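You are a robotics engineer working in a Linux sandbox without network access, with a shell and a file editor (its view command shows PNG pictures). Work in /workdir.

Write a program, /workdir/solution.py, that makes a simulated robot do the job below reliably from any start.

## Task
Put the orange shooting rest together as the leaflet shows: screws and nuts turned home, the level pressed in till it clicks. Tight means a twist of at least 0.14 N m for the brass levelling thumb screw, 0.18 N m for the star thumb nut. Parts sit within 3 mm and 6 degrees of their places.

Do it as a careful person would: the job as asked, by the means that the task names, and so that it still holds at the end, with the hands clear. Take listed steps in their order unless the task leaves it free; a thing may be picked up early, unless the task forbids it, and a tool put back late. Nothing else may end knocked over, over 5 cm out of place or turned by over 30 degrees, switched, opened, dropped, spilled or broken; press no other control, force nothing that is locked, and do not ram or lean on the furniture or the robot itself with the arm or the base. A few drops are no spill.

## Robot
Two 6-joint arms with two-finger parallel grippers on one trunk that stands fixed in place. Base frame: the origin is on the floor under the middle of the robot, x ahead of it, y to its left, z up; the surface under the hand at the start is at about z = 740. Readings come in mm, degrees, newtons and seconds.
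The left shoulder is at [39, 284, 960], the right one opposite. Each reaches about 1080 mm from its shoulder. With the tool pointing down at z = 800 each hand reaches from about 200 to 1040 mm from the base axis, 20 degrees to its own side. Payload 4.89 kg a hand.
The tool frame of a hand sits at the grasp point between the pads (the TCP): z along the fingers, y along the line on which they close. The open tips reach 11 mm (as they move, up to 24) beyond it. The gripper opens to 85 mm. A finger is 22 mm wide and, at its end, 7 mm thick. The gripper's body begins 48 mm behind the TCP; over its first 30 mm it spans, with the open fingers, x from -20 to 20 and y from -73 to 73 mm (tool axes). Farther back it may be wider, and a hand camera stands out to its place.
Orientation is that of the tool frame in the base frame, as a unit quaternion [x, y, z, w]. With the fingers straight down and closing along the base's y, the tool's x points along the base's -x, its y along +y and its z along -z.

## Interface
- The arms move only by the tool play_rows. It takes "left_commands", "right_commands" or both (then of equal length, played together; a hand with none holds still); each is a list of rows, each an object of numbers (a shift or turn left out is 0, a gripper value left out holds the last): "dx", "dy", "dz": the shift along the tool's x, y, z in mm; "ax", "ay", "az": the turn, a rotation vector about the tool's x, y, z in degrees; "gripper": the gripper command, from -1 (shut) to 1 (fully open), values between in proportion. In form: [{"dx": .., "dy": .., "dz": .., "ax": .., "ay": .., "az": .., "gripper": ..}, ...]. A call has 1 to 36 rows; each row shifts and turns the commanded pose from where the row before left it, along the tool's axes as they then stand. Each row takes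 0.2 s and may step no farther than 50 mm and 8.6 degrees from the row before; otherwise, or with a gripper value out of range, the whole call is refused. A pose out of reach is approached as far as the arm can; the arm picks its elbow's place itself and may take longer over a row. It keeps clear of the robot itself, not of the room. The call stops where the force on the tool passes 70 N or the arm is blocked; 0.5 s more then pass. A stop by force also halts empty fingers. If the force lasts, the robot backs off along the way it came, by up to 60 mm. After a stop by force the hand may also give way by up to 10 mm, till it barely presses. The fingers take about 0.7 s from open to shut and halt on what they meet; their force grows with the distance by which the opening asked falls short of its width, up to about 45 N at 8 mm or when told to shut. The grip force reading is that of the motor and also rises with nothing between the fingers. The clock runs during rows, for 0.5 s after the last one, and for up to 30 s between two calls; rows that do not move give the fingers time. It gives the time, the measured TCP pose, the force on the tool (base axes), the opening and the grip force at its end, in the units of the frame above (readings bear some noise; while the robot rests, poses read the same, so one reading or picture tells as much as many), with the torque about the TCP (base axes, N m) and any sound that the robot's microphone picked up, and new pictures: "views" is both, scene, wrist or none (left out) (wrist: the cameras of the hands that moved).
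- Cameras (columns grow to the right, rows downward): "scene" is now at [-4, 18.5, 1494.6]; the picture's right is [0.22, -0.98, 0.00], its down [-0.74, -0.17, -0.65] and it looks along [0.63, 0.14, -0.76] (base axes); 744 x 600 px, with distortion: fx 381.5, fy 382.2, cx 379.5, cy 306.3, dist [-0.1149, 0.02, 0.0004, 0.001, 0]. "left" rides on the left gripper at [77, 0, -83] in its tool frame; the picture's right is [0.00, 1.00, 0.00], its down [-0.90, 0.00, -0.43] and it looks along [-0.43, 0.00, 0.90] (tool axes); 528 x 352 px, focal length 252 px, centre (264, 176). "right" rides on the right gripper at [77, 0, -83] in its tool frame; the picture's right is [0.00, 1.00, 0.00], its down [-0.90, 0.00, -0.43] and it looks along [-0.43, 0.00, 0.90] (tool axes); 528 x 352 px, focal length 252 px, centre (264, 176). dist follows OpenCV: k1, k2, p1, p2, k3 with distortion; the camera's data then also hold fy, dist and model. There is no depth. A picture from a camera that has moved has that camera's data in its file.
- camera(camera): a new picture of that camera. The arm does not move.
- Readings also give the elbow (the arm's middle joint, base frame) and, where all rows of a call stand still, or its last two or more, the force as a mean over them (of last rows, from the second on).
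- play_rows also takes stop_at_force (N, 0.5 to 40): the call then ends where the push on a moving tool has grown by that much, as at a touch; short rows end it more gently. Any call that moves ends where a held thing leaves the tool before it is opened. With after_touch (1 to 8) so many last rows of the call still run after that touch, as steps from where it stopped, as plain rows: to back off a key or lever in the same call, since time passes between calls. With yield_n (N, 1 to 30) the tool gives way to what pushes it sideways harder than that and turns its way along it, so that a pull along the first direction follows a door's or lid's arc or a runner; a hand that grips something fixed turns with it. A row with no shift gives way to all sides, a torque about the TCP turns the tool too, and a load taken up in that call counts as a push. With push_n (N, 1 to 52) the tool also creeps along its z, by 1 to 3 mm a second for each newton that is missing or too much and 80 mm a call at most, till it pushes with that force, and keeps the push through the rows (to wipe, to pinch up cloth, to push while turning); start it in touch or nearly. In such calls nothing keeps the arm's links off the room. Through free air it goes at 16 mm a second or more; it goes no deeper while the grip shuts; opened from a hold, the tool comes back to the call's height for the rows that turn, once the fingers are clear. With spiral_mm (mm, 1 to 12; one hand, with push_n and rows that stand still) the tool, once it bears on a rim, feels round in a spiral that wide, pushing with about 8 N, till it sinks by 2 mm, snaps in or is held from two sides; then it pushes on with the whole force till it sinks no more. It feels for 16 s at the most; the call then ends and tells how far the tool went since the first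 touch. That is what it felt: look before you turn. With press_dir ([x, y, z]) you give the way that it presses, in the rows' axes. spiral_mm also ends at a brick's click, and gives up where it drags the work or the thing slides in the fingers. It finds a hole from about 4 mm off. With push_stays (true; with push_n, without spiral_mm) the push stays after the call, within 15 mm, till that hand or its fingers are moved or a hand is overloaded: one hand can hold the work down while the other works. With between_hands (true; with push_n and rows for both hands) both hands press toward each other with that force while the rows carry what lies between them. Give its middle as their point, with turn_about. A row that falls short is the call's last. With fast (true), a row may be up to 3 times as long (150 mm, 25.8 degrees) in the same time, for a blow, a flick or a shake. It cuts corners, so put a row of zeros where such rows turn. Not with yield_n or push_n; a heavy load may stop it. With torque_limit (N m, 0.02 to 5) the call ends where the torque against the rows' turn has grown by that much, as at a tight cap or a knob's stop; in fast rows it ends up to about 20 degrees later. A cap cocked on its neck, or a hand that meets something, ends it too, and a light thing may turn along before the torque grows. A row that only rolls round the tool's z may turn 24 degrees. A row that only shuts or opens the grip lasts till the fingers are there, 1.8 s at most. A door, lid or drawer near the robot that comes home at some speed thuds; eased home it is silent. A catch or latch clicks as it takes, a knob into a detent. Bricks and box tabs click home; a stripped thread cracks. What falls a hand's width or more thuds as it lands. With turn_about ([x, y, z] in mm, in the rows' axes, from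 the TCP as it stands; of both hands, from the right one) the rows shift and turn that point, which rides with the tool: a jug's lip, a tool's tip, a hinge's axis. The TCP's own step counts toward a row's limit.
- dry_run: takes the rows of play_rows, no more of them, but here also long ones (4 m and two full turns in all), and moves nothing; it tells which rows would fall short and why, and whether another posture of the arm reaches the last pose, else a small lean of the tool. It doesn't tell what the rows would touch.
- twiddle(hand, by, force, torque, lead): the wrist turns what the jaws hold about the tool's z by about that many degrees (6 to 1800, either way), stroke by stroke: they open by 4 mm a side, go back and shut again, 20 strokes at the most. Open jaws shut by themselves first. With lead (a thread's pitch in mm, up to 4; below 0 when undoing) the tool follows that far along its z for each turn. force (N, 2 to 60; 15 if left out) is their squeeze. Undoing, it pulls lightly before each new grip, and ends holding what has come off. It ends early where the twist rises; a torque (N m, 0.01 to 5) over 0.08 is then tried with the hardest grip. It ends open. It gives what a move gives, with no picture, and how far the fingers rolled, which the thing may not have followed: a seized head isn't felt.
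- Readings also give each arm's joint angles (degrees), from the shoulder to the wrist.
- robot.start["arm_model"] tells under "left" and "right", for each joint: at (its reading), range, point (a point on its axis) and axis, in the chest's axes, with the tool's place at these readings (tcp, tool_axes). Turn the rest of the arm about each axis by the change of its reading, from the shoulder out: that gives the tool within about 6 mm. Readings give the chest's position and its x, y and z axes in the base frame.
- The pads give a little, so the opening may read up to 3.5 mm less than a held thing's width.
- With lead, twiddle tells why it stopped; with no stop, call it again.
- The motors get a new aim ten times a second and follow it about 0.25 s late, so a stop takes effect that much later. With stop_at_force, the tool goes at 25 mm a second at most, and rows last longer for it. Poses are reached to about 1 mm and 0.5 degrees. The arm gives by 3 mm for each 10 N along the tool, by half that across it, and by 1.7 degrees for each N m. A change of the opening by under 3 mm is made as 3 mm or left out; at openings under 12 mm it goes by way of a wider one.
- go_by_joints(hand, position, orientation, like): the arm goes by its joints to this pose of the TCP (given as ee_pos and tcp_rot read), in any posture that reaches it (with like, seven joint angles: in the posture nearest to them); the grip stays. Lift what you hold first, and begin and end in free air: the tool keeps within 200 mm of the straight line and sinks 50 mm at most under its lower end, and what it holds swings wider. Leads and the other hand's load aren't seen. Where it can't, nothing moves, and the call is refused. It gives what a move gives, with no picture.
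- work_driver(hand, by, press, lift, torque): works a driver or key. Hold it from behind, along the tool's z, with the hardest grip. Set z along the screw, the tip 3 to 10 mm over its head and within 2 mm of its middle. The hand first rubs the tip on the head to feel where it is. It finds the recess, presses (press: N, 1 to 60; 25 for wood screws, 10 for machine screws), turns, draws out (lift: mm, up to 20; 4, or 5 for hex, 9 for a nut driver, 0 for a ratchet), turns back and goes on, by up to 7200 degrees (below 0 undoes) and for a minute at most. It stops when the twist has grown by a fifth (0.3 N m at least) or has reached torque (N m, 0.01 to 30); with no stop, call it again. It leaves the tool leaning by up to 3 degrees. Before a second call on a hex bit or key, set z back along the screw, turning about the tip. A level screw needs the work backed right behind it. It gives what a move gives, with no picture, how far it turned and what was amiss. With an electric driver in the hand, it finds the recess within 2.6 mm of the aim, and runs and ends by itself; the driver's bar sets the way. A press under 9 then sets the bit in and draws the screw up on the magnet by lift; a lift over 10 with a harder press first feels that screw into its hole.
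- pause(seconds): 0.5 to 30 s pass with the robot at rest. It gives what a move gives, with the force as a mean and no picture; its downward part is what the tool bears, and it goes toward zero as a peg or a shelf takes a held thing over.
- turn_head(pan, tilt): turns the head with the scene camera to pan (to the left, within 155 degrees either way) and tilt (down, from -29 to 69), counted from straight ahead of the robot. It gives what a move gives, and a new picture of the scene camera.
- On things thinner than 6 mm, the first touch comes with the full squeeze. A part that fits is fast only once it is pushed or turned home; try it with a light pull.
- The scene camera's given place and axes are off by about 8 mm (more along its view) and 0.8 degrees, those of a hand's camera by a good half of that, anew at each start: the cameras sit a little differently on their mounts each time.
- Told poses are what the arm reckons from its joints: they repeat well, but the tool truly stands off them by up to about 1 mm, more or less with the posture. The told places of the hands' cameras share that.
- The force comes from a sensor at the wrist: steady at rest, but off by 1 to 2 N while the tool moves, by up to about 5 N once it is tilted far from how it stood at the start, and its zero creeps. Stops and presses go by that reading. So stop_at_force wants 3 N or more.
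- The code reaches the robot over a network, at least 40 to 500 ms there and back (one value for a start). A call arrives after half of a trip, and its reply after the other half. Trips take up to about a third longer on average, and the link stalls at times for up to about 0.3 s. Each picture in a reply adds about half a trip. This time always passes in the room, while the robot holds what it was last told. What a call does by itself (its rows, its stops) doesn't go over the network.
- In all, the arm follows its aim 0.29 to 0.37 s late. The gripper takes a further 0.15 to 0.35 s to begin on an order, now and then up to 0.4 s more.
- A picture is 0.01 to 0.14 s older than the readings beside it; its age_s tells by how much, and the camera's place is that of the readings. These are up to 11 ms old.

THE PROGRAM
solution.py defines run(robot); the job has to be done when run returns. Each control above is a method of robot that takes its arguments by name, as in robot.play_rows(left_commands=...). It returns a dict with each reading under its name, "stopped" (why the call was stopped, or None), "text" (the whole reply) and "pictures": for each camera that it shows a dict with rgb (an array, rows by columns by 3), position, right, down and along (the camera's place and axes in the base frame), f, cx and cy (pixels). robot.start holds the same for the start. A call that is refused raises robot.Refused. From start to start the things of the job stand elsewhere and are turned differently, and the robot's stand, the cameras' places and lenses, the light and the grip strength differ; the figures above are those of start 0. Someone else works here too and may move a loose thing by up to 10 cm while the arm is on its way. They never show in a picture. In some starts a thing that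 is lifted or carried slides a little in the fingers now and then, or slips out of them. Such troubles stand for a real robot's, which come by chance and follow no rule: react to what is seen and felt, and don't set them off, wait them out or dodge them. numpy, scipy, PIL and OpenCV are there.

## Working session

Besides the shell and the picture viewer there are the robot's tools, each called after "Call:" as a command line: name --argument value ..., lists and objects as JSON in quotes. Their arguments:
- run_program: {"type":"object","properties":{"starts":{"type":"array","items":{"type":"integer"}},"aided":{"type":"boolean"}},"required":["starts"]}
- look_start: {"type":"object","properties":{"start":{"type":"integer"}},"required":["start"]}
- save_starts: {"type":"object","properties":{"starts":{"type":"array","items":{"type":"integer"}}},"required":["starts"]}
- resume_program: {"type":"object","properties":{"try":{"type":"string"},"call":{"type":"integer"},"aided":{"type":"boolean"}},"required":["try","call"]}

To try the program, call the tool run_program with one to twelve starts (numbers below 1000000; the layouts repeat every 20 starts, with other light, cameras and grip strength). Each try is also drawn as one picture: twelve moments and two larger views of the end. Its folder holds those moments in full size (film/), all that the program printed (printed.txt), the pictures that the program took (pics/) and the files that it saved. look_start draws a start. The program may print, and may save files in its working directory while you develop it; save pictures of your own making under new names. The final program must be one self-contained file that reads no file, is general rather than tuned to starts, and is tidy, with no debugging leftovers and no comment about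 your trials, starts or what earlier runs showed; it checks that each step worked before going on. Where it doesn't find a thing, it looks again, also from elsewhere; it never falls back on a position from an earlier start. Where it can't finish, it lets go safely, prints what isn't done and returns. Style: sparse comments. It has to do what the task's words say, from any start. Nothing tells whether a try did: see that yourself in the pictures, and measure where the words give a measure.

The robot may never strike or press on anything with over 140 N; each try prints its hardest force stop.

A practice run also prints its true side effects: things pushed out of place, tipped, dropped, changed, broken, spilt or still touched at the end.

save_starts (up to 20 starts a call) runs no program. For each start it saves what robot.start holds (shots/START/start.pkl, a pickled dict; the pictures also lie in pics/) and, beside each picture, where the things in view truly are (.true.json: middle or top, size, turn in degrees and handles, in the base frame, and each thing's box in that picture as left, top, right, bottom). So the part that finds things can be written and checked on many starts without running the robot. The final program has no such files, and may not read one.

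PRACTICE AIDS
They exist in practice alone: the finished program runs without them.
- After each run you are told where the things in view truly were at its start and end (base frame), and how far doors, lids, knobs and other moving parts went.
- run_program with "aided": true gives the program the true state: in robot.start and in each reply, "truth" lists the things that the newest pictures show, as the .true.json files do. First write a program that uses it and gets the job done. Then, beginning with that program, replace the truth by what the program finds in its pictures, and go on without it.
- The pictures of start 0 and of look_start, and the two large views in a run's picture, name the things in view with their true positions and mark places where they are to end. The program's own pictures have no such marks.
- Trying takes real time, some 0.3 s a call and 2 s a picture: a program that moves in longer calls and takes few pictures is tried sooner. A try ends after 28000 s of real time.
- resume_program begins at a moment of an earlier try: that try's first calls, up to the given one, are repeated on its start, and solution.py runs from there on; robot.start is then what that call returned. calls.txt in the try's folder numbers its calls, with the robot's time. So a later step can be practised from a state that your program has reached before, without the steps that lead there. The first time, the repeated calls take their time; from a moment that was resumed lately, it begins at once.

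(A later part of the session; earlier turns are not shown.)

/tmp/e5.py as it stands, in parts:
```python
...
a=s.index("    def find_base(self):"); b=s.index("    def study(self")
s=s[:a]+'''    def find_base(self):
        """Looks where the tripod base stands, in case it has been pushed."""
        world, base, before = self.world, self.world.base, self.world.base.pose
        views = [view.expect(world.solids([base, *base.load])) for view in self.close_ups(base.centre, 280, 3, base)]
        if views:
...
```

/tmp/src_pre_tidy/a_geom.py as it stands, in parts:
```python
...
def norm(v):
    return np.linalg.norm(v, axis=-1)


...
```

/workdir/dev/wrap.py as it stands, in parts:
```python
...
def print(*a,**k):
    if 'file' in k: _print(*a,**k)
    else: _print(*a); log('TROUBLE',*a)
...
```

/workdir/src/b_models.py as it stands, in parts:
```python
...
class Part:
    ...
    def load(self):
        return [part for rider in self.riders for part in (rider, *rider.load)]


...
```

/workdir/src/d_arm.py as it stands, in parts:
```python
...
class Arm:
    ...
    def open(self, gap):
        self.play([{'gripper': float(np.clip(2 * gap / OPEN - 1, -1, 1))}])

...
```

View /workdir/runs/032_start215/film.png

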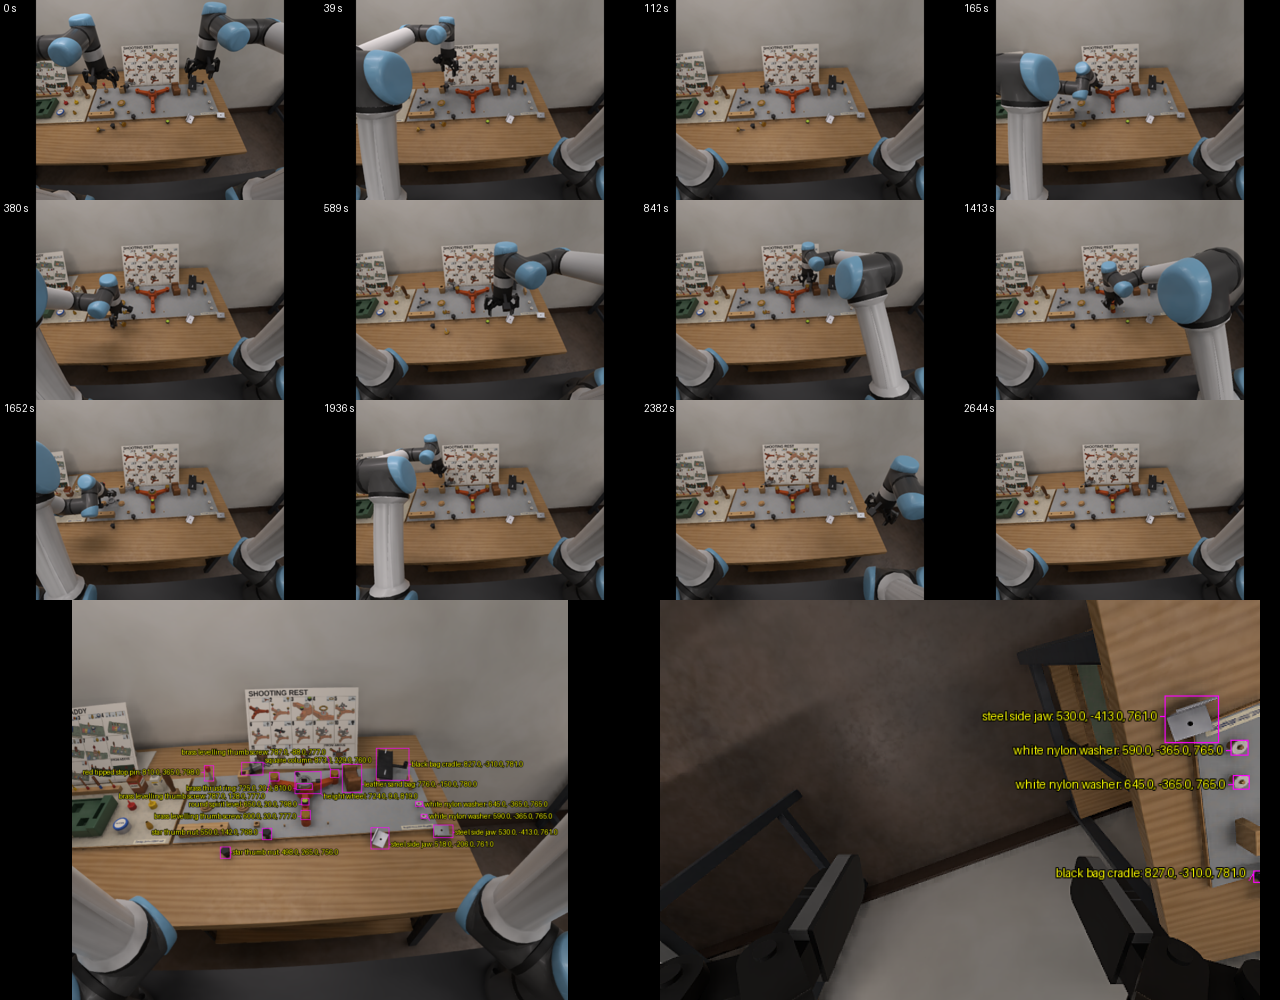

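```bash
cd /workdir && cat src/f_look.py && ls runs/032_start215/pics | tail -40 && tail -40 runs/032_start215/calls.txt | cut -c1-160
```

```text
# ---------------------------------------------------------------- finding things

GLIMPSED, SEEN, LIKELY, SURE = 0.15, 0.27, 0.42, 0.48


class Lookout:
    """Moves the cameras about to find the bench and the parts."""

    def __init__(self, robot, world, arms):
        self.robot, self.world, self.arms = robot, world, arms

    def use(self, arm):
        for other in self.arms:
            if other is not arm:
                other.park()
        return arm

    def spot_bench(self):
        picture = self.robot.start['pictures']['scene']
        for pan, tilt in ((0, 50), (25, 45), (-25, 45), (0, 35), (0, 60)):
            bench, match = spot_tripod(picture)
            if match > 0.55:
                return bench
            picture = self.robot.turn_head(pan=pan, tilt=tilt)['pictures']['scene']
        raise Trouble('the tripod base is nowhere to be seen')

    def set_grey(self, arm, views):
        solids = self.world.fixed + self.world.base.solids + self.world.holders.solids
        board = [v.image[v.expect(solids).behind[v.index] == 'board'] for v in views]
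        arm.grey = 2 * np.log(np.median([np.median(b, 0) for b in board if len(b)], 0))

    def tour(self, arm, stops):
        views = [self.use(arm).view(apply(self.world.bench, target), *side) for target, *side in stops]
        return [v for v in views if v]

    def overview(self, arm, twist=0, everywhere=False):
        """Pictures of this arm's half of the table."""
        stops = [(-200, 110, 0, 0), (-200, 350, 0, 20), (20, 340, 0, -20), (0, 140, 0, -40), (40, 190, 0, 60)]
        stops += [(0, 20, 70, -30), (-330, 130, 0, 0), (-330, 430, 0, 0)] * everywhere
        return self.tour(arm, [((x, y * arm.side, z), 330 - z, 15 + abs(twist) / 4, (azimuth + twist) * arm.side)
                               for x, y, z, azimuth in stops])

    def overviews(self, twist=0):
        return [view for arm in self.arms for view in self.overview(arm, twist, everywhere=True)]

    def set_up(self):
        """Finds the bench, calibrates the cameras on it, and finds the parts."""
        world, hub = self.world, (-15, 0, 35)
        world.set_bench(self.spot_bench())
        world.unseen = [box(-420, 150, -480, 560, TABLE, 100, None).moved(world.bench)]
        first = self.tour(self.arms[0], [(hub, 300, 25, 0), (hub, 300, 25, -60)])
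        if not first:
            raise Trouble('the tripod base is out of reach')
        self.set_grey(self.arms[0], first)
        poses = np.array([world.bench @ turn(Z, yaw) for yaw in (-4, -2, 0, 2, 4)])
        offsets = np.mgrid[-60:61:3, -60:61:3, :1].reshape(3, -1).T
        scores = sweep(TRIPOD, poses, offsets, [v.expect(world.fixed[:3]) for v in first], 3)
        world.set_bench(leaders(poses, offsets, scores, 1)[0])
        close, wide = [], list(first)
        for arm in self.arms:
            sides = ((230, 40, -60), (230, 25, -140), (230, 40, 40), (230, 10, 100), (300, 25, 0))
            close += self.tour(arm, [(hub, distance, pitch, azimuth * arm.side) for distance, pitch, azimuth in sides])
            wide += close[-1:] + self.overview(arm)
        world.set_bench(calibrate(self.arms, [v.expect([], 16) for v in set(close + wide)], world.bench))
        for arm in self.arms:
            self.set_grey(arm, [v for v in close if v.arm is arm])
        world.unseen = []
        self.survey([v.afresh() for v in wide])

    def review(self):
        """Looks where the base and the loose parts have got to after a mishap."""
        self.find_base()
        self.survey(self.overviews())

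    def stayed(self, part, wide):
        """Whether pictures from afar show the part where it is believed to be."""
        if part.pose is None:
            return False
        solids = self.world.solids([part])
        views = showing([view.expect(solids) for view in wide], part.centre, 3)
        return bool(views) and best_fit(part.kind.shape, [part.pose], views, spread=(2, 2, 1, 1, 1, 2))[2] > SEEN

    def survey(self, wide):
        """Finds the loose parts in pictures from afar, and looks closely for those that aren't plain to see."""
        missing = {p: p.pose for p in self.world.parts if not p.fast and not self.stayed(p, wide)}
        trace('missing', *[p.name for p in missing])
        for part in missing:
            part.put(None)
        doubtful = []
        for name in SIGNS:
            parts = [part for part in missing if part.name == name]
            found = self.guesses(parts, wide) + [(None, 0)] * len(parts) if parts else []
            for part, (pose, quality) in zip(parts, found):
                part.former = missing[part] if quality > LIKELY else None
                part.put(pose if quality > LIKELY or missing[part] is None else missing[part])
                doubtful += [part] * int(quality < SURE)
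        for part in doubtful:
            with contextlib.suppress(Lost):
                self.find(part, wide)

    def taken(self, pose, parts):
        """Whether one of these parts would lie off the table, or where something else is known to be."""
        kind = parts[0].kind
        if (apply(inv(self.world.bench) @ pose, kind.shape.centre)[:2] < TOP.least[:2] + 3).any():
            return True
        points = apply(pose, kind.points)
        others = [s for p in self.world.parts if p not in parts and (p.kind is kind or not p.fast) for s in p.solids]
        return (np.mean(clearance(points, others, 2) < 0.8) > 0.45
                or np.mean(clearance(points, self.world.fixed, 2) < -4) > 0.3)

    def guesses(self, parts, views, near=None):
        """Poses for these parts of one kind, with their quality, the best first."""
        kind, world, found = parts[0].kind, self.world, []
        for view in views:
            view.expect(world.solids(parts))
        stands = [apply(world.bench, np.add(stand[:3], kind.shape.centre)) for stand in STANDS.get(kind.name, [])]
        points = list(candidates(kind, views, world, len(parts) + 4, near))
        points = points + stands if kind.name == 'screw' else stands + points
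        cradle = world.named('cradle')[0]
        if cradle.fast and not world.named('bag')[0].fast:
            points += [apply(cradle.pose, (x, y, 50)) for x in (-11, 11) for y in range(-66, 67, 22)]
        for point in points:
            chosen = showing(views, point, 3)
            if chosen:
                span = max(12, kind.shape.radius / 3)
                pose, _, quality = recognise(kind, chosen, point, span, world, kind.name in ('jaw', 'cradle'))
                twins = [f for f in found if kind.misfit(pose, f[0])[0] < 18]
                if quality > 0.15 and not self.taken(pose, parts) and all(f[1] < quality for f in twins):
                    found = [f for f in found if all(f is not t for t in twins)] + [(pose, quality)]
            if sum(f[1] > SURE for f in found) >= len(parts):
                break
        return sorted(found, key=lambda f: -f[1])

    def close_ups(self, point, distance, count, subject, earlier=()):
        views, first = list(earlier), len(earlier)
        for arm in sorted(self.arms, key=lambda a: norm(a.base - point) - 60 * a.busy):
            while len(views) < first + count and (view := self.use(arm).view_anew(point, distance, views, subject)):
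                views.append(view)
        return views[first:]

    def find_base(self):
        """Looks where the tripod base stands, in case it has been pushed."""
        world, base, before = self.world, self.world.base, self.world.base.pose
        views = [view.expect(world.solids([base, *base.load])) for view in self.close_ups(base.centre, 280, 3, base)]
        if views:
            poses = np.array([before @ turn(Z, yaw) for yaw in range(-30, 31, 2)])
            offsets = np.mgrid[-104:105:4, -104:105:4, :1].reshape(3, -1).T
            fits = []
            for start in [before] + leaders(poses, offsets, sweep(TRIPOD, poses, offsets, views, 4), 4):
                base.put(start)
                fits.append(best_fit(TRIPOD, [start], [view.expect(world.solids([base])) for view in views],
                                     spread=(3, 3, 0.1, 0.02, 0.02, 2), frame=start, reaches=(7, 5, 4, 3, 2, 2)))
            pose, _, quality = max(fits, key=lambda fit: fit[1])
            trace('guide', TRIPOD, views[-1], pose, quality, before, before)
            base.put(pose if quality > SEEN else before)

    def study(self, part, guess):
        """Looks closely where the part may be. Gives the quality of the best fit there, its pose and the views."""
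        part.put(guess)
        kind, views = part.kind, []
        distance = 150 + 0.65 * max(0, np.ptp(kind.shape.corners, axis=0).max() - 50)
        for count in (2, 1):
            views += self.close_ups(part.centre, distance, count, part, views)
            if not views:
                return 0, guess, views
            for view in views:
                view.expect(self.world.solids([part]))
            anew = recognise(kind, views, part.centre, max(12, kind.shape.radius / 4), self.world)
            kept = best_fit(kind.shape, [guess], views, spread=(2, 2, 2, 0.7, 0.7, 2))
            trace('kept', part, views, kept, anew)
            pose, evidence, quality = kept if kept[1] > anew[1] - 0.06 * abs(anew[1]) else anew
            quality *= np.clip(evidence / 95, 0, 1)
            if not 0.08 < quality < LIKELY:
                break
        return 0 if self.taken(pose, [part]) else quality, self.world.settled(kind, pose), views

    def likeliest(self, part, views, near=None):
        return [pose for pose, _ in self.guesses([part], views, near)[:3]] if views else []

    def leads(self, part, wide):
        """Lists of poses where the part may be: where it was, in the wide views, around where it was, anywhere."""
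        last = None if part.pose is None else part.centre
        yield [pose for pose in (part.pose, part.former) if pose is not None]
        yield self.likeliest(part, wide)
        yield [] if last is None else self.likeliest(part, self.close_ups(last, 300, 3, part), last)
        for twist in (0, 70, -70):
            yield self.likeliest(part, self.overviews(twist))

    def find(self, part, wide=(), unmoved=SEEN):
        """Gets a close look at the part. The longer the search, the less sure a fit has to be."""
        last, best = part.pose, (0, None, [])
        for guesses, needed in zip(self.leads(part, wide), (LIKELY, LIKELY, 0.37, 0.32, SEEN, SEEN)):
            for guess in guesses:
                best = max(best, self.study(part, guess), key=lambda fit: fit[0])
                if guess is last and best[0] > 0 and part.kind.misfit(best[1], last)[0] < 4:
                    needed = unmoved
                if best[0] >= LIKELY:
                    break
            if best[0] >= needed:
                part.put(best[1])
                part.views, part.former = best[2], None
                return
            part.put(None)
        raise Lost('the %s is nowhere to be seen' % part.name)
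956_right.json
956_right.png
958_right.json
958_right.png
961_left.json
961_left.png
963_left.json
963_left.png
965_left.json
965_left.png
967_left.json
967_left.png
969_left.json
969_left.png
971_left.json
971_left.png
973_left.json
973_left.png
975_left.json
975_left.png
978_right.json
978_right.png
980_right.json
980_right.png
982_right.json
982_right.png
984_right.json
984_right.png
986_right.json
986_right.png
988_right.json
988_right.png
990_right.json
990_right.png
993_right.json
993_right.png
996_left.json
996_left.png
998_left.json
998_left.png
1033 2567.3 s camera
1034 2570.4 s play_rows
1035 2570.6 s camera
1036 2573.7 s play_rows
1037 2574.0 s camera
1038 2580.2 s play_rows
1039 2584.3 s play_rows
1040 2584.6 s camera
1041 2587.0 s play_rows
1042 2587.3 s camera
1043 2589.7 s play_rows
1044 2590.0 s camera
1045 2592.2 s play_rows
1046 2592.7 s camera
1047 2596.3 s play_rows
1048 2596.6 s camera
1049 2599.9 s play_rows
1050 2600.2 s camera
1051 2603.4 s play_rows
1052 2603.8 s camera
1053 2606.6 s play_rows
1054 2606.9 s camera
1055 2610.7 s play_rows
1056 2615.9 s play_rows
1057 2616.1 s camera
1058 2618.6 s play_rows
1059 2618.9 s camera
1060 2621.5 s play_rows
1061 2621.8 s camera
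1062 2624.2 s play_rows
1063 2624.5 s camera
1064 2627.8 s play_rows
1065 2628.1 s camera
1066 2631.3 s play_rows
1067 2631.6 s camera
1068 2634.9 s play_rows
1069 2635.2 s camera
1070 2638.1 s play_rows
1071 2638.4 s camera
1072 2644.3 s play_rows
```

```bash
cd /workdir && cat src/c_vision.py
```

```text
# ---------------------------------------------------------------- pictures

# Mean and spread of log red/green, log blue/green and log brightness, counted from the board's grey.
GREY = ((0, 0, 0.02), (0.02, 0.02, 0.14))
TONES = {
    'board': [GREY, ((0, 0, -0.35), (0.025, 0.03, 0.22))],
    'wood': [((0.24, -0.35, -0.15), (0.03, 0.05, 0.2)), ((0.25, -0.36, -0.55), (0.04, 0.06, 0.3))],
    'orange': [((0.77, -0.54, -0.88), (0.1, 0.17, 0.35))],
    'brass': [((0.3, -1.0, -0.5), (0.1, 0.25, 0.4)), ((0.15, -0.65, 0.3), (0.1, 0.25, 0.3))],
    'steel': [((0, 0.02, -0.3), (0.025, 0.03, 0.4)), ((0.1, -0.12, -0.7), (0.08, 0.13, 0.35)), GREY],
    'black': [((0, 0.02, -1.2), (0.03, 0.04, 0.3)), ((0.2, -0.3, -1.6), (0.13, 0.25, 0.45))],
    'leather': [((0.4, -0.4, -0.89), (0.05, 0.09, 0.28))],
    'white': [((0.02, -0.04, 0.1), (0.02, 0.03, 0.22)), GREY],
    'green': [((-0.18, -1.2, 0.2), (0.05, 0.4, 0.22))],
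    'red': [((1.03, -0.07, -1.07), (0.15, 0.07, 0.22))],
    'hole': [((0.08, -0.06, -1.1), (0.1, 0.12, 0.6))],
    None: [((0.15, -0.2, -0.3), (0.2, 0.3, 0.6))],
}
AREA = 0.12
# What gives a part away from afar: its tones, their height over the table, and the weight of stray edges.
SIGNS = {'ring': (['brass'], [3], 0), 'wheel': (['black', 'steel'], [8], 1), 'pin': (['red'], [9], 0),
         'washer': (['white'], [3], 0.5), 'cradle': (['black'], [20, 38], 0), 'bag': (['leather'], [35], 0),
         'column': (['black'], [22, 54], 0.3), 'screw': (['brass'], [15, 45], 0), 'nut': (['black'], [12, 27], 0),
         'level': (['green', 'black'], [14], 0), 'jaw': (['steel'], [8], 1.5)}


def pose_of(picture):
    return rigid(np.transpose([picture[key] for key in ('right', 'down', 'along', 'position')]))


def sample(image, uv):
    uv = uv.astype(np.float32)
    return cv2.remap(image, uv[..., 0], uv[..., 1], cv2.INTER_LINEAR, borderMode=cv2.BORDER_REPLICATE)


class View:
    """A picture from a hand camera, and what the known things lead one to expect in it."""

    def __init__(self, picture, arm):
        self.arm, self.tool, self.gap, self.told = arm, arm.pose, arm.gap, pose_of(picture)
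        self.focal, self.middle = picture['f'], np.array([picture['cx'], picture['cy']])
        self.image = cv2.GaussianBlur(np.sqrt(picture['rgb'].astype(np.float32) / 255 + 0.01), (0, 0), 0.7)
        self.size = np.array(self.image.shape[1::-1])
        self.likelihoods = {}
        self.place()

    def place(self):
        self.pose = shift(*self.arm.bias) @ self.told @ self.arm.mount
        self.eye, self.back = self.pose[:3, 3], inv(self.pose)

    def afresh(self):
        """Forgets what was worked out with an earlier calibration."""
        self.__dict__.pop('colour', None)
        self.likelihoods = {}
        return self

    def project(self, points):
        local = apply(self.back, points)
        depth = np.maximum(local[..., 2], 1)
        return local[..., :2] / depth[..., None] * self.focal + self.middle, depth

    def render(self, solids):
        """The depth and the number of the nearest solid at each pixel."""
        u, v = ((np.arange(0.5, n, 2, dtype=np.float32) - c) / self.focal for n, c in zip(self.size, self.middle))
        depth, index = np.full((len(v), len(u)), 3000, np.float32), np.full((len(v), len(u)), -1, np.int16)
        for i, s in enumerate(solids):
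            uv, z = self.project(s.corners)
            least, most = (uv.min(0), uv.max(0) + 2) if z.min() > 1 else ((0, 0), self.size)
            (u0, v0), (u1, v1) = np.clip([least, most], 0, self.size).astype(int) // 2
            if z.max() > 1 and u0 < u1 and v0 < v1:
                n = (s.normals @ self.pose[:3, :3]).astype(np.float32)[..., None, None]
                rate = n[:, 0] * u[u0:u1] + (n[:, 1] * v[v0:v1, None] + n[:, 2] + 1e-7)
                room = (s.offsets - s.normals @ self.eye).astype(np.float32)
                if room.min() < 0:
                    near = rate / np.where(abs(room) < 1e-3, 1e-3, room)[:, None, None]
                    enter = near[room < 0].min(0)
                    hit = (enter > near[room >= 0].max(0)) & (enter * depth[v0:v1, u0:u1] > 1)
                    depth[v0:v1, u0:u1][hit], index[v0:v1, u0:u1][hit] = 1 / enter[hit], i
        return [a.repeat(2, 0).repeat(2, 1) for a in (depth, index)]

    def expect(self, solids, margin=3):
        """Takes the solids as the background against which a thing is looked for."""
        self.place()
        fingers, body = hand_model(round(self.gap))
        hand = cv2.erode(self.render(moved(fingers + body[:-3], self.tool))[0], np.ones((2 * margin + 1,) * 2))
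        depth, index = self.render(solids)
        self.depth = np.minimum(depth, hand)
        self.depth[:3], self.depth[-3:], self.depth[:, :3], self.depth[:, -3:] = 0, 0, 0, 0
        self.behind = np.array([s.tone for s in solids] + ['black', None], object)
        self.index = np.where(hand < depth, len(solids), index).astype(np.int16)
        self.maps = {}
        return self

    def colour(self):
        """Log red/green, log blue/green and log brightness, counted from the board's grey."""
        logs = 2 * np.log(self.image) - self.arm.grey
        return np.dstack([logs[..., 0] - logs[..., 1], logs[..., 2] - logs[..., 1], logs[..., 1]]).astype(np.float32)

    def grain(self):
        """The strength of edges, times the cosine and sine of twice their direction."""
        dx, dy = (cv2.Sobel(self.image, -1, k, 1 - k, scale=0.125) for k in (1, 0))
        xx, xy, yy = (np.sum(a * b, -1) for a, b in ((dx, dx), (dx, dy), (dy, dy)))
        return np.dstack([xx - yy, 2 * xy]) / (xx + yy + 0.02 ** 2)[..., None]

    def likelihood(self, tone):
        if tone not in self.likelihoods:
            total = 0.03
            for mean, spread in np.float32(TONES[tone]):
                scaled = cv2.transform(self.colour, np.c_[np.eye(3), -mean] / spread[:, None])
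                d = cv2.transform(scaled ** 2, np.ones((1, 3)))
                total = total + cv2.pow(1 + d / 6, -4.5) / np.float32(14 * spread.prod() * len(TONES[tone]))
            self.likelihoods[tone] = total.astype(np.float16)
        return self.likelihoods[tone].astype(np.float32)

    def evidence(self, tone):
        """For each pixel, from -1 to 1: how much more it looks like this tone than like the background."""
        if not self.maps:
            areas = {t: cv2.dilate(np.uint8(self.behind == t)[self.index], np.ones((4, 4))) for t in set(self.behind)}
            self.maps[None] = np.max([self.likelihood(t) * area for t, area in areas.items()], 0)
        if tone not in self.maps:
            evidence = np.tanh(np.log(self.likelihood(tone) / self.maps[None]) / 3)
            self.maps[tone] = np.minimum(evidence, np.float32(np.where(self.behind == None, 0.25, 1))[self.index])
        return self.maps[tone]

    def sees(self, points):
        uv, depth = self.project(points)
        u, v = np.moveaxis(np.clip(uv + 0.5, 0, self.size - 1).astype(int), -1, 0)
        return depth < self.depth[v, u] + 4

    def outline(self, shape, pose):
        """The edge samples in sight: point, pixel, normal, length in pixels and whether on the silhouette."""
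        eye = apply(inv(pose), self.eye)
        rows = shape.edges_from(eye)
        points = apply(pose, rows[:, :3])
        uv = self.project(points)[0]
        along = (self.project(apply(pose, rows[:, :3] + 0.1 * rows[:, 3:6]))[0] - uv) * 10
        ray = eye - rows[:, :3]
        rim = np.sum(ray * rows[:, 6:9], 1) * np.sum(ray * rows[:, 9:12], 1) < 0
        return points, uv, unit(along)[:, ::-1] * (-1, 1), norm(along) * rows[:, 12], rim

    def match(self, uv, normal, reach):
        """The offset and strength of the best edge within reach along each normal."""
        steps = np.arange(-reach - 1, reach + 1.01, 0.5)
        line = uv[:, None] + normal[:, None] * steps[:, None]
        side = normal[:, None, ::-1] * (-1, 1)
        left, right = sample(self.image, line - side), sample(self.image, line + side)
        profile = (left + right + sample(self.image, line)) / 3
        slope = norm(profile[:, 2:] - profile[:, :-2])
        a, b, c = slope[:, :-2], slope[:, 1:-1], slope[:, 2:]
        strength = b ** 2 / (b ** 2 + 0.022 ** 2 + 0.5 * norm(left - right)[:, 2:-2] ** 2) * ((b > a) & (b >= c))
        best = np.argmax(strength * b ** 0.25 * np.exp(-1.45 * (steps[2:-2] / reach) ** 2), 1)
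        a, b, c, strength = (k[np.arange(len(uv)), best] for k in (a, b, c, strength))
        return steps[2:-2][best] + 0.25 * (a - c) / np.minimum(a - 2 * b + c, -1e-6) * (strength > 0), strength

    def residuals(self, shape, pose, reach):
        """For each edge sample: its point, the pixels it moves per mm, its offset and its weight."""
        points, uv, normal, length, _ = self.outline(shape, pose)
        seen = self.sees(points)
        if not seen.any():
            return np.zeros((0, 3)), np.zeros((0, 3)), np.zeros(0), np.zeros(0)
        points, uv, normal, length = points[seen], uv[seen], normal[seen], length[seen]
        offset, strength = self.match(uv, normal, reach)
        depth = (points - self.eye) @ self.pose[:3, 2]
        rate = np.c_[normal * self.focal, -np.sum(normal * (uv - self.middle), 1)] / depth[:, None]
        return points, rate @ self.pose[:3, :3].T, offset, strength * np.minimum(length / 4, 1)

    def surface(self, shape, pose):
        """The surface samples that face the camera: point, pixel, area in pixels and tone."""
        rows, tones = shape.skin
        eye = apply(inv(pose), self.eye)
        facing = np.sum(unit(eye - rows[:, :3]) * rows[:, 3:6], 1)
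        keep = np.nonzero((facing > 0.15) & (tones != None))[0]
        keep = keep[~shape.hides(rows[keep, :3], eye)]
        points = apply(pose, rows[keep, :3])
        uv, depth = self.project(points)
        return points, uv, rows[keep, 6] * facing[keep] * (self.focal / depth) ** 2, tones[keep]

    def support(self, shape, pose):
        """The evidence for the shape at this pose, and the most that there could be in sight."""
        points, uv, normal, length, rim = self.outline(shape, pose)
        length = length * self.sees(points)
        if length.sum() < 5:
            return 0.0, 0.0
        offset, strength = self.match(uv, normal, 2)
        doubt = np.where(rim, 0.35, 0.2) * shape.contrast
        found, most = length @ (strength * np.exp(-offset ** 2 / 2) - doubt), length @ (1 - doubt)
        points, uv, area, tones = self.surface(shape, pose)
        area = area * self.sees(points) * AREA * norm(apply(pose, shape.centre) - self.eye) / self.focal
        for tone in set(tones):
            evidence = sample(self.evidence(tone), uv[None, tones == tone])[0]
            found, most = found + area[tones == tone] @ evidence, most + area[tones == tone] @ abs(evidence)
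        mask = np.zeros(self.depth.shape, np.uint8)
        for solid in shape.solids:
            cv2.fillConvexPoly(mask, cv2.convexHull(np.int32(self.project(apply(pose, solid.corners))[0] + 0.5)), 1)
        around = cv2.dilate(mask, np.ones((11, 11))) > cv2.dilate(mask, np.ones((5, 5)))
        spill = np.max([self.evidence(t)[around] for t in set(tones)] + [np.zeros(around.sum())], 0) ** 2
        return found - 0.3 * spill.sum(), most


def twist_rows(points, rate, frame):
    """How each edge sample moves when its body is shifted along, and turned about, the frame's axes."""
    return np.c_[rate @ frame[:3, :3], np.radians(np.cross(points - frame[:3, 3], rate)) @ frame[:3, :3]]


def stepped(frame, x):
    return frame @ shift(*x[:3]) @ turn(x[3:6])


def solve(rows, offset, weight, reach, spread, drift):
    """A robust least-squares step, with a prior that pulls back what has drifted."""
    step, prior = np.zeros(len(spread)), 0.5 / np.asarray(spread, float) ** 2
    for _ in range(6):
        w = weight / (1 + ((offset - rows @ step) / (0.3 * reach)) ** 2)
        step = np.linalg.solve(rows.T @ (rows * w[:, None]) + np.diag(prior), rows.T @ (w * offset) - prior * drift)
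    return step


def refine(shape, pose, views, spread=(5, 5, 5, 8, 8, 8), frame=None, reaches=(5, 4, 3, 2, 2), riders=()):
    """Fits the shape's edges to the pictures; `spread` is how freely it may shift and turn in the frame."""
    frame = shift(*apply(pose, shape.centre)) if frame is None else frame
    local, x = inv(frame) @ pose, np.zeros(6)
    bodies = [(shape, np.eye(4))] + [(part.kind.shape, inv(pose) @ part.pose) for part in riders]
    for reach in reaches:
        samples = [view.residuals(body, pose @ T, reach) for view in views for body, T in bodies]
        points, rate, offset, weight = map(np.concatenate, zip(*samples))
        x += solve(twist_rows(points, rate, placed(frame, apply(frame, x[:3]))), offset, weight, reach, spread, x)
        pose = stepped(frame, x) @ local
    return pose


def calibrate(arms, views, bench):
    """Fits the cameras' mounts, the arms' offsets and the bench's pose to pictures from many sides."""
    spread = [20, 20, 5, 0.01, 0.01, 3] + [3, 3, 5, 0.5, 0.5, 0.5, 0.3, 0.3, 0.3] * 2
    x = np.zeros(len(spread))
    for reach in (14, 12, 10, 7, 5, 4, 3, 2, 2, 2):
        blocks = []
        for view, shape in itertools.product(views, (TRIPOD, HOLDERS)):
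            view.place()
            points, rate, offset, weight = view.residuals(shape, stepped(bench, x), reach)
            own = np.c_[-twist_rows(points, rate, view.pose), -rate]
            rows = np.hstack([twist_rows(points, rate, stepped(bench, x))] + [own * (arm is view.arm) for arm in arms])
            blocks.append((rows, offset, weight * 60 / (60 + weight.sum())))
        x += solve(*map(np.concatenate, zip(*blocks)), reach, spread, x)
        for arm, own in zip(arms, x[6:].reshape(2, 9)):
            arm.mount, arm.bias = stepped(np.eye(4), own), own[6:].copy()
    return stepped(bench, x)


def support(shape, pose, views):
    found, most = np.sum([v.support(shape, pose) for v in views], 0)
    return found, found / max(most, 60)


def sweep(shape, poses, offsets, views, cell):
    """The rough evidence for the shape at each pose, shifted by each offset."""
    centre = apply(poses[0], shape.centre)
    scores = np.zeros((len(poses), len(offsets)), np.float32)
    for view in views:
        middle, depth = view.project(centre)
        pixels = cell * view.focal / depth
        moves = np.rint((view.project(centre + offsets)[0] - middle) / pixels).astype(int)
        reach = abs(moves).max()
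        if depth < 60 or reach > 80:
            continue
        half = int(1.6 * shape.radius / cell) + reach + 3
        grid = middle + pixels * np.moveaxis(np.mgrid[-half:half + 1, -half:half + 1], 0, -1)[..., ::-1]
        free = (view.depth > depth - 0.6 * shape.radius).astype(np.float32)
        tones = list(set(shape.skin[1]) - {None})
        layers = [view.grain[..., 0], view.grain[..., 1], 1] + [view.evidence(t) for t in tones]
        layers = [sample(cv2.GaussianBlur(free * a, (0, 0), 0.6 * pixels), grid) for a in layers]
        windows = sliding_window_view(np.array(layers), (2 * reach + 1,) * 2, (1, 2))
        for i, pose in enumerate(poses):
            _, edge_uv, n, length, rim = view.outline(shape, pose)
            _, uv, area, tone = view.surface(shape, pose)
            length = length * np.where(rim, 1, 0.6) * max(1, pixels / 2)
            weights = np.r_[length * (n[:, 0] ** 2 - n[:, 1] ** 2), length * 2 * n[:, 0] * n[:, 1], -0.1 * length,
                            area * AREA * depth / view.focal]
            layer = np.r_[np.repeat([0, 1, 2], len(n)), [3 + tones.index(t) for t in tone]].astype(int)
            at = np.rint((np.vstack([edge_uv] * 3 + [uv]) - middle) / pixels).astype(int) + half - reach
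            u, v = np.clip(at, 0, windows.shape[1] - 1).T
            plane = np.tensordot(weights.astype(np.float32), windows[layer, v, u], 1)
            scores[i] += plane[moves[:, 1] + reach, moves[:, 0] + reach]
    return scores


def best_fit(shape, poses, views, **options):
    """Refines each pose; gives the best one, its evidence and its quality."""
    fitted = [refine(shape, pose, views, **options) for pose in poses]
    return max(((pose, *support(shape, pose, views)) for pose in fitted), key=lambda fit: fit[1])


def leaders(poses, offsets, scores, count):
    return [shift(*offsets[scores[i].argmax()]) @ poses[i] for i in np.argsort(-scores.max(1))[:count]]


@functools.cache
def attitudes(kind, wobbling):
    """The ways in which a part may lie, spaced closely enough for a sweep."""
    step = 15 if kind.shape.radius < 60 else 10
    tilts = [np.eye(4)]
    for tilt in range(14, kind.wobble + 7, 14) if wobbling else ():
        tilts += [turn((np.cos(a), np.sin(a), 0), tilt) for a in np.radians(range(0, 360, 60 if tilt < 20 else 45))]
    found = np.zeros((0, 4, 4))
    for rest in kind.rests:
        for tilt, yaw in itertools.product(tilts if rest is kind.rests[0] else tilts[:1], range(-60, 300, step)):
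            T = turn(Z, yaw) @ tilt @ rest
            likeness = np.einsum('aij,bij->ab', found, T @ kind.symmetry).max(initial=0)
            if likeness < 2 + 2 * np.cos(np.radians(0.6 * step)):
                found = np.concatenate([found, [T]])
    return found


def recognise(kind, views, centre, span, world, thorough=True):
    """Looks for a part that lies in any way near a point."""
    shape = kind.rough
    cell = max(2.0, shape.radius / 16, min(norm(v.eye - centre) for v in views) / 140)
    poses = np.array([shift(*centre) @ T @ shift(*-shape.centre) for T in attitudes(kind, thorough)])
    steps = np.arange(-round(span / cell), round(span / cell) + 1) * cell
    low = world.bench[2, 3] + TABLE - centre[2]
    heights = np.arange(max(low + 1, -45), max(low + shape.radius + 32, 14), cell)
    offsets = np.array(list(itertools.product(steps, steps, heights)))
    scores = sweep(shape, poses, offsets, views, cell)
    corners = carried(poses, shape.corners[::1 + len(shape.corners) // 60])
    floor = np.array([(corners[..., 2] - world.floor(corners + (x, y, 0))).min(1) for x in steps for y in steps])
    hover = (floor.T[:, :, None] + heights).reshape(len(poses), -1)
    scores -= abs(scores).max() * (np.clip(-hover / cell - 1.5, 0, 8) * 0.1 + np.clip(hover / cell - 1.5, 0, 3) * 0.03)
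    pose = best_fit(kind.shape, leaders(poses, offsets, scores, 6), views)[0]
    middle = shift(*apply(pose, shape.centre))
    nudges = [np.eye(4)] + [turn(axis, a) for axis in (X, Y, Z) for a in (-7, 7) if thorough]
    poses = np.array([middle @ T @ inv(middle) @ pose for T in nudges])
    offsets = np.array(list(itertools.product((-cell, 0, cell), repeat=3)))
    starts = [pose] + [pose @ turn(Z, 180)] * (kind.name == 'cradle')
    return best_fit(kind.shape, starts + leaders(poses, offsets, sweep(shape, poses, offsets, views, cell), 3), views)


def candidates(kind, views, world, count, near=None):
    """The likeliest places on the table for a part of this kind."""
    step, (tones, heights, edges) = 4, SIGNS[kind.name]
    grid = apply(world.bench, np.moveaxis(np.mgrid[-436:200:step, -490:700:step, :len(heights)], 0, -1))
    grid[..., 2] = world.floor(grid) + heights
    total, weight = 0, 0.2
    for view in views:
        plain = np.uint8([t in ('board', 'wood') for t in view.behind])[view.index]
        unbroken = cv2.morphologyEx(view.index, cv2.MORPH_GRADIENT, np.ones((3, 3))) == 0
        plain = cv2.erode(plain * unbroken, np.ones((3, 3)))
        novel = np.max([view.evidence(t) for t in tones], 0).clip(0) + edges * plain * norm(view.grain) ** 2
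        uv, depth = view.project(grid)
        seen = view.sees(grid) * (300 / np.maximum(depth, 200)) ** 2
        total = total + seen * np.sqrt(0.05 + sample(novel, uv.reshape(len(uv), -1, 2)).reshape(seen.shape))
        weight = weight + seen
    heat = ndimage.gaussian_filter((total / weight) ** 2, np.array([1, 1, 0]) * min(kind.shape.radius / 3.5, 20) / step)
    peaks = (heat == ndimage.maximum_filter(heat, 5)) & (True if near is None else norm((grid - near)[..., :2]) < 170)
    return grid[peaks][np.argsort(-heat[peaks])[:count]]


def showing(views, point, count):
    """The views that show a point best, from different sides."""
    around = point + 12 * np.array([Z, X + Z, Z - X, Y + Z, Z - Y])
    worth = {v: v.sees(around).mean() ** 2 / norm(v.eye - point) for v in views}
    chosen = []
    for _ in range(count):
        apart = {v: min([angle(v.eye - point, c.eye - point) for c in chosen] + [30]) for v in views}
        best = max(views, key=lambda v: worth[v] * apart[v])
        if worth[best] * apart[best] > 0.005:
            chosen.append(best)
    return chosen


def spot_tripod(picture):
    """The rough pose of the bench in a scene picture, and how well its orange tripod matches."""
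    step, top = 4, 752
    grid = np.mgrid[300:1200:step, -600:600:step, top + 25:top + 26].transpose(1, 2, 3, 0)[:, :, 0]
    local = apply(inv(pose_of(picture)), grid)
    lens = np.array([[picture['f'], 0, picture['cx']], [0, picture.get('fy', picture['f']), picture['cy']], [0, 0, 1]])
    distortion = np.array(picture.get('dist', [0.0] * 5))
    uv = cv2.projectPoints(local.reshape(-1, 3), np.zeros(3), np.zeros(3), lens, distortion)[0]
    logs = np.log(cv2.GaussianBlur(picture['rgb'].astype(np.float32), (0, 0), 0.8) + 8)
    red = logs[..., 0] - logs[..., 1]
    orange = sample(np.clip((red - np.median(red) - 0.3) / 0.2, 0, 1), uv.reshape(*grid.shape[:2], 2))
    plan, found = np.mgrid[-160:161:step, -160:161:step, 18:19].reshape(3, -1).T, []
    for yaw in range(-60, 60, 3):
        pattern = np.float32(TRIPOD.distance(apply(turn(Z, -yaw), plan)) < 2).reshape(81, 81)
        match = cv2.filter2D(orange, -1, (pattern * 1.3 - 0.3) / pattern.sum())
        found.append((placed(turn(Z, yaw), (*grid.reshape(-1, 3)[match.argmax(), :2], top)), match.max()))
    return max(found, key=lambda f: f[1])
```

```bash
cd /workdir && cat > /tmp/near.py <<'EOF'
import json,sys,glob,os,numpy as np,cv2
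run=sys.argv[1]; p=np.array([float(x) for x in sys.argv[2:5]]); first=int(sys.argv[5]); n=int(sys.argv[6]) if len(sys.argv)>6 else 9
out=[]
for f in glob.glob(f'runs/{run}/pics/*.json'):
    b=os.path.basename(f)
    k=int(b.split('_')[0])
    if k<first or 'scene' in b or 'true' in b: continue
    j=json.load(open(f))
    j=j.get('camera',j) if isinstance(j.get('camera',None),dict) else j
    pos=np.array(j['position']); R=np.array([j['right'],j['down'],j['along']])
    l=R@(p-pos)
    if l[2]<20: continue
    uv=l[:2]/l[2]*j['f']+[j['cx'],j['cy']]
    if 60<uv[0]<468 and 50<uv[1]<260: out.append((np.linalg.norm(l),k,f,uv))
out.sort(key=lambda t:t[0])
tiles=[]
for d,k,f,uv in out[:n]:
    im=cv2.imread(f.replace('.json','.png'))
    h=int(90*252/d)
    M=np.array([[400/(2*h),0,200-uv[0]*400/(2*h)],[0,400/(2*h),200-uv[1]*400/(2*h)]])
    t=cv2.warpAffine(im,M,(400,400),flags=cv2.INTER_CUBIC)
    cv2.putText(t,f'{os.path.basename(f)} {d:.0f}',(5,15),0,0.5,(0,255,255),1)
    tiles.append(t); print(f,round(d),uv.round())
while len(tiles)%3: tiles.append(np.zeros((400,400,3),np.uint8))
cv2.imwrite('pics/a.png',np.vstack([np.hstack(tiles[i:i+3]) for i in range(0,len(tiles),3)]))
EOF
cat runs/032_start215/pics/956_right.json | head -c 600; echo; grep -n "twiddle" runs/032_start215/calls.txt | tail -3; python /tmp/near.py 032_start215 873 229 760 700 9
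```

```text
{"position": [709.2, -465.9, 975.4], "right": [0.0008, 1.0, -0.0068], "down": [0.8686, 0.0027, 0.4955], "along": [0.4955, -0.0063, -0.8686], "f": 252.1, "cx": 264.0, "cy": 176.0, "age_s": 0.041}
425:425 1296.4 s twiddle
426:426 1350.6 s twiddle
427:427 1412.6 s twiddle
runs/032_start215/pics/770_left.json 177 [236. 136.]
runs/032_start215/pics/733_left.json 180 [316. 134.]
runs/032_start215/pics/759_left.json 181 [237. 136.]
runs/032_start215/pics/710_left.json 184 [234. 139.]
runs/032_start215/pics/735_left.json 185 [258. 100.]
runs/032_start215/pics/743_left.json 189 [274. 159.]
runs/032_start215/pics/718_left.json 192 [279. 160.]
runs/032_start215/pics/745_left.json 192 [266. 153.]
runs/032_start215/pics/757_left.json 193 [240. 157.]
```

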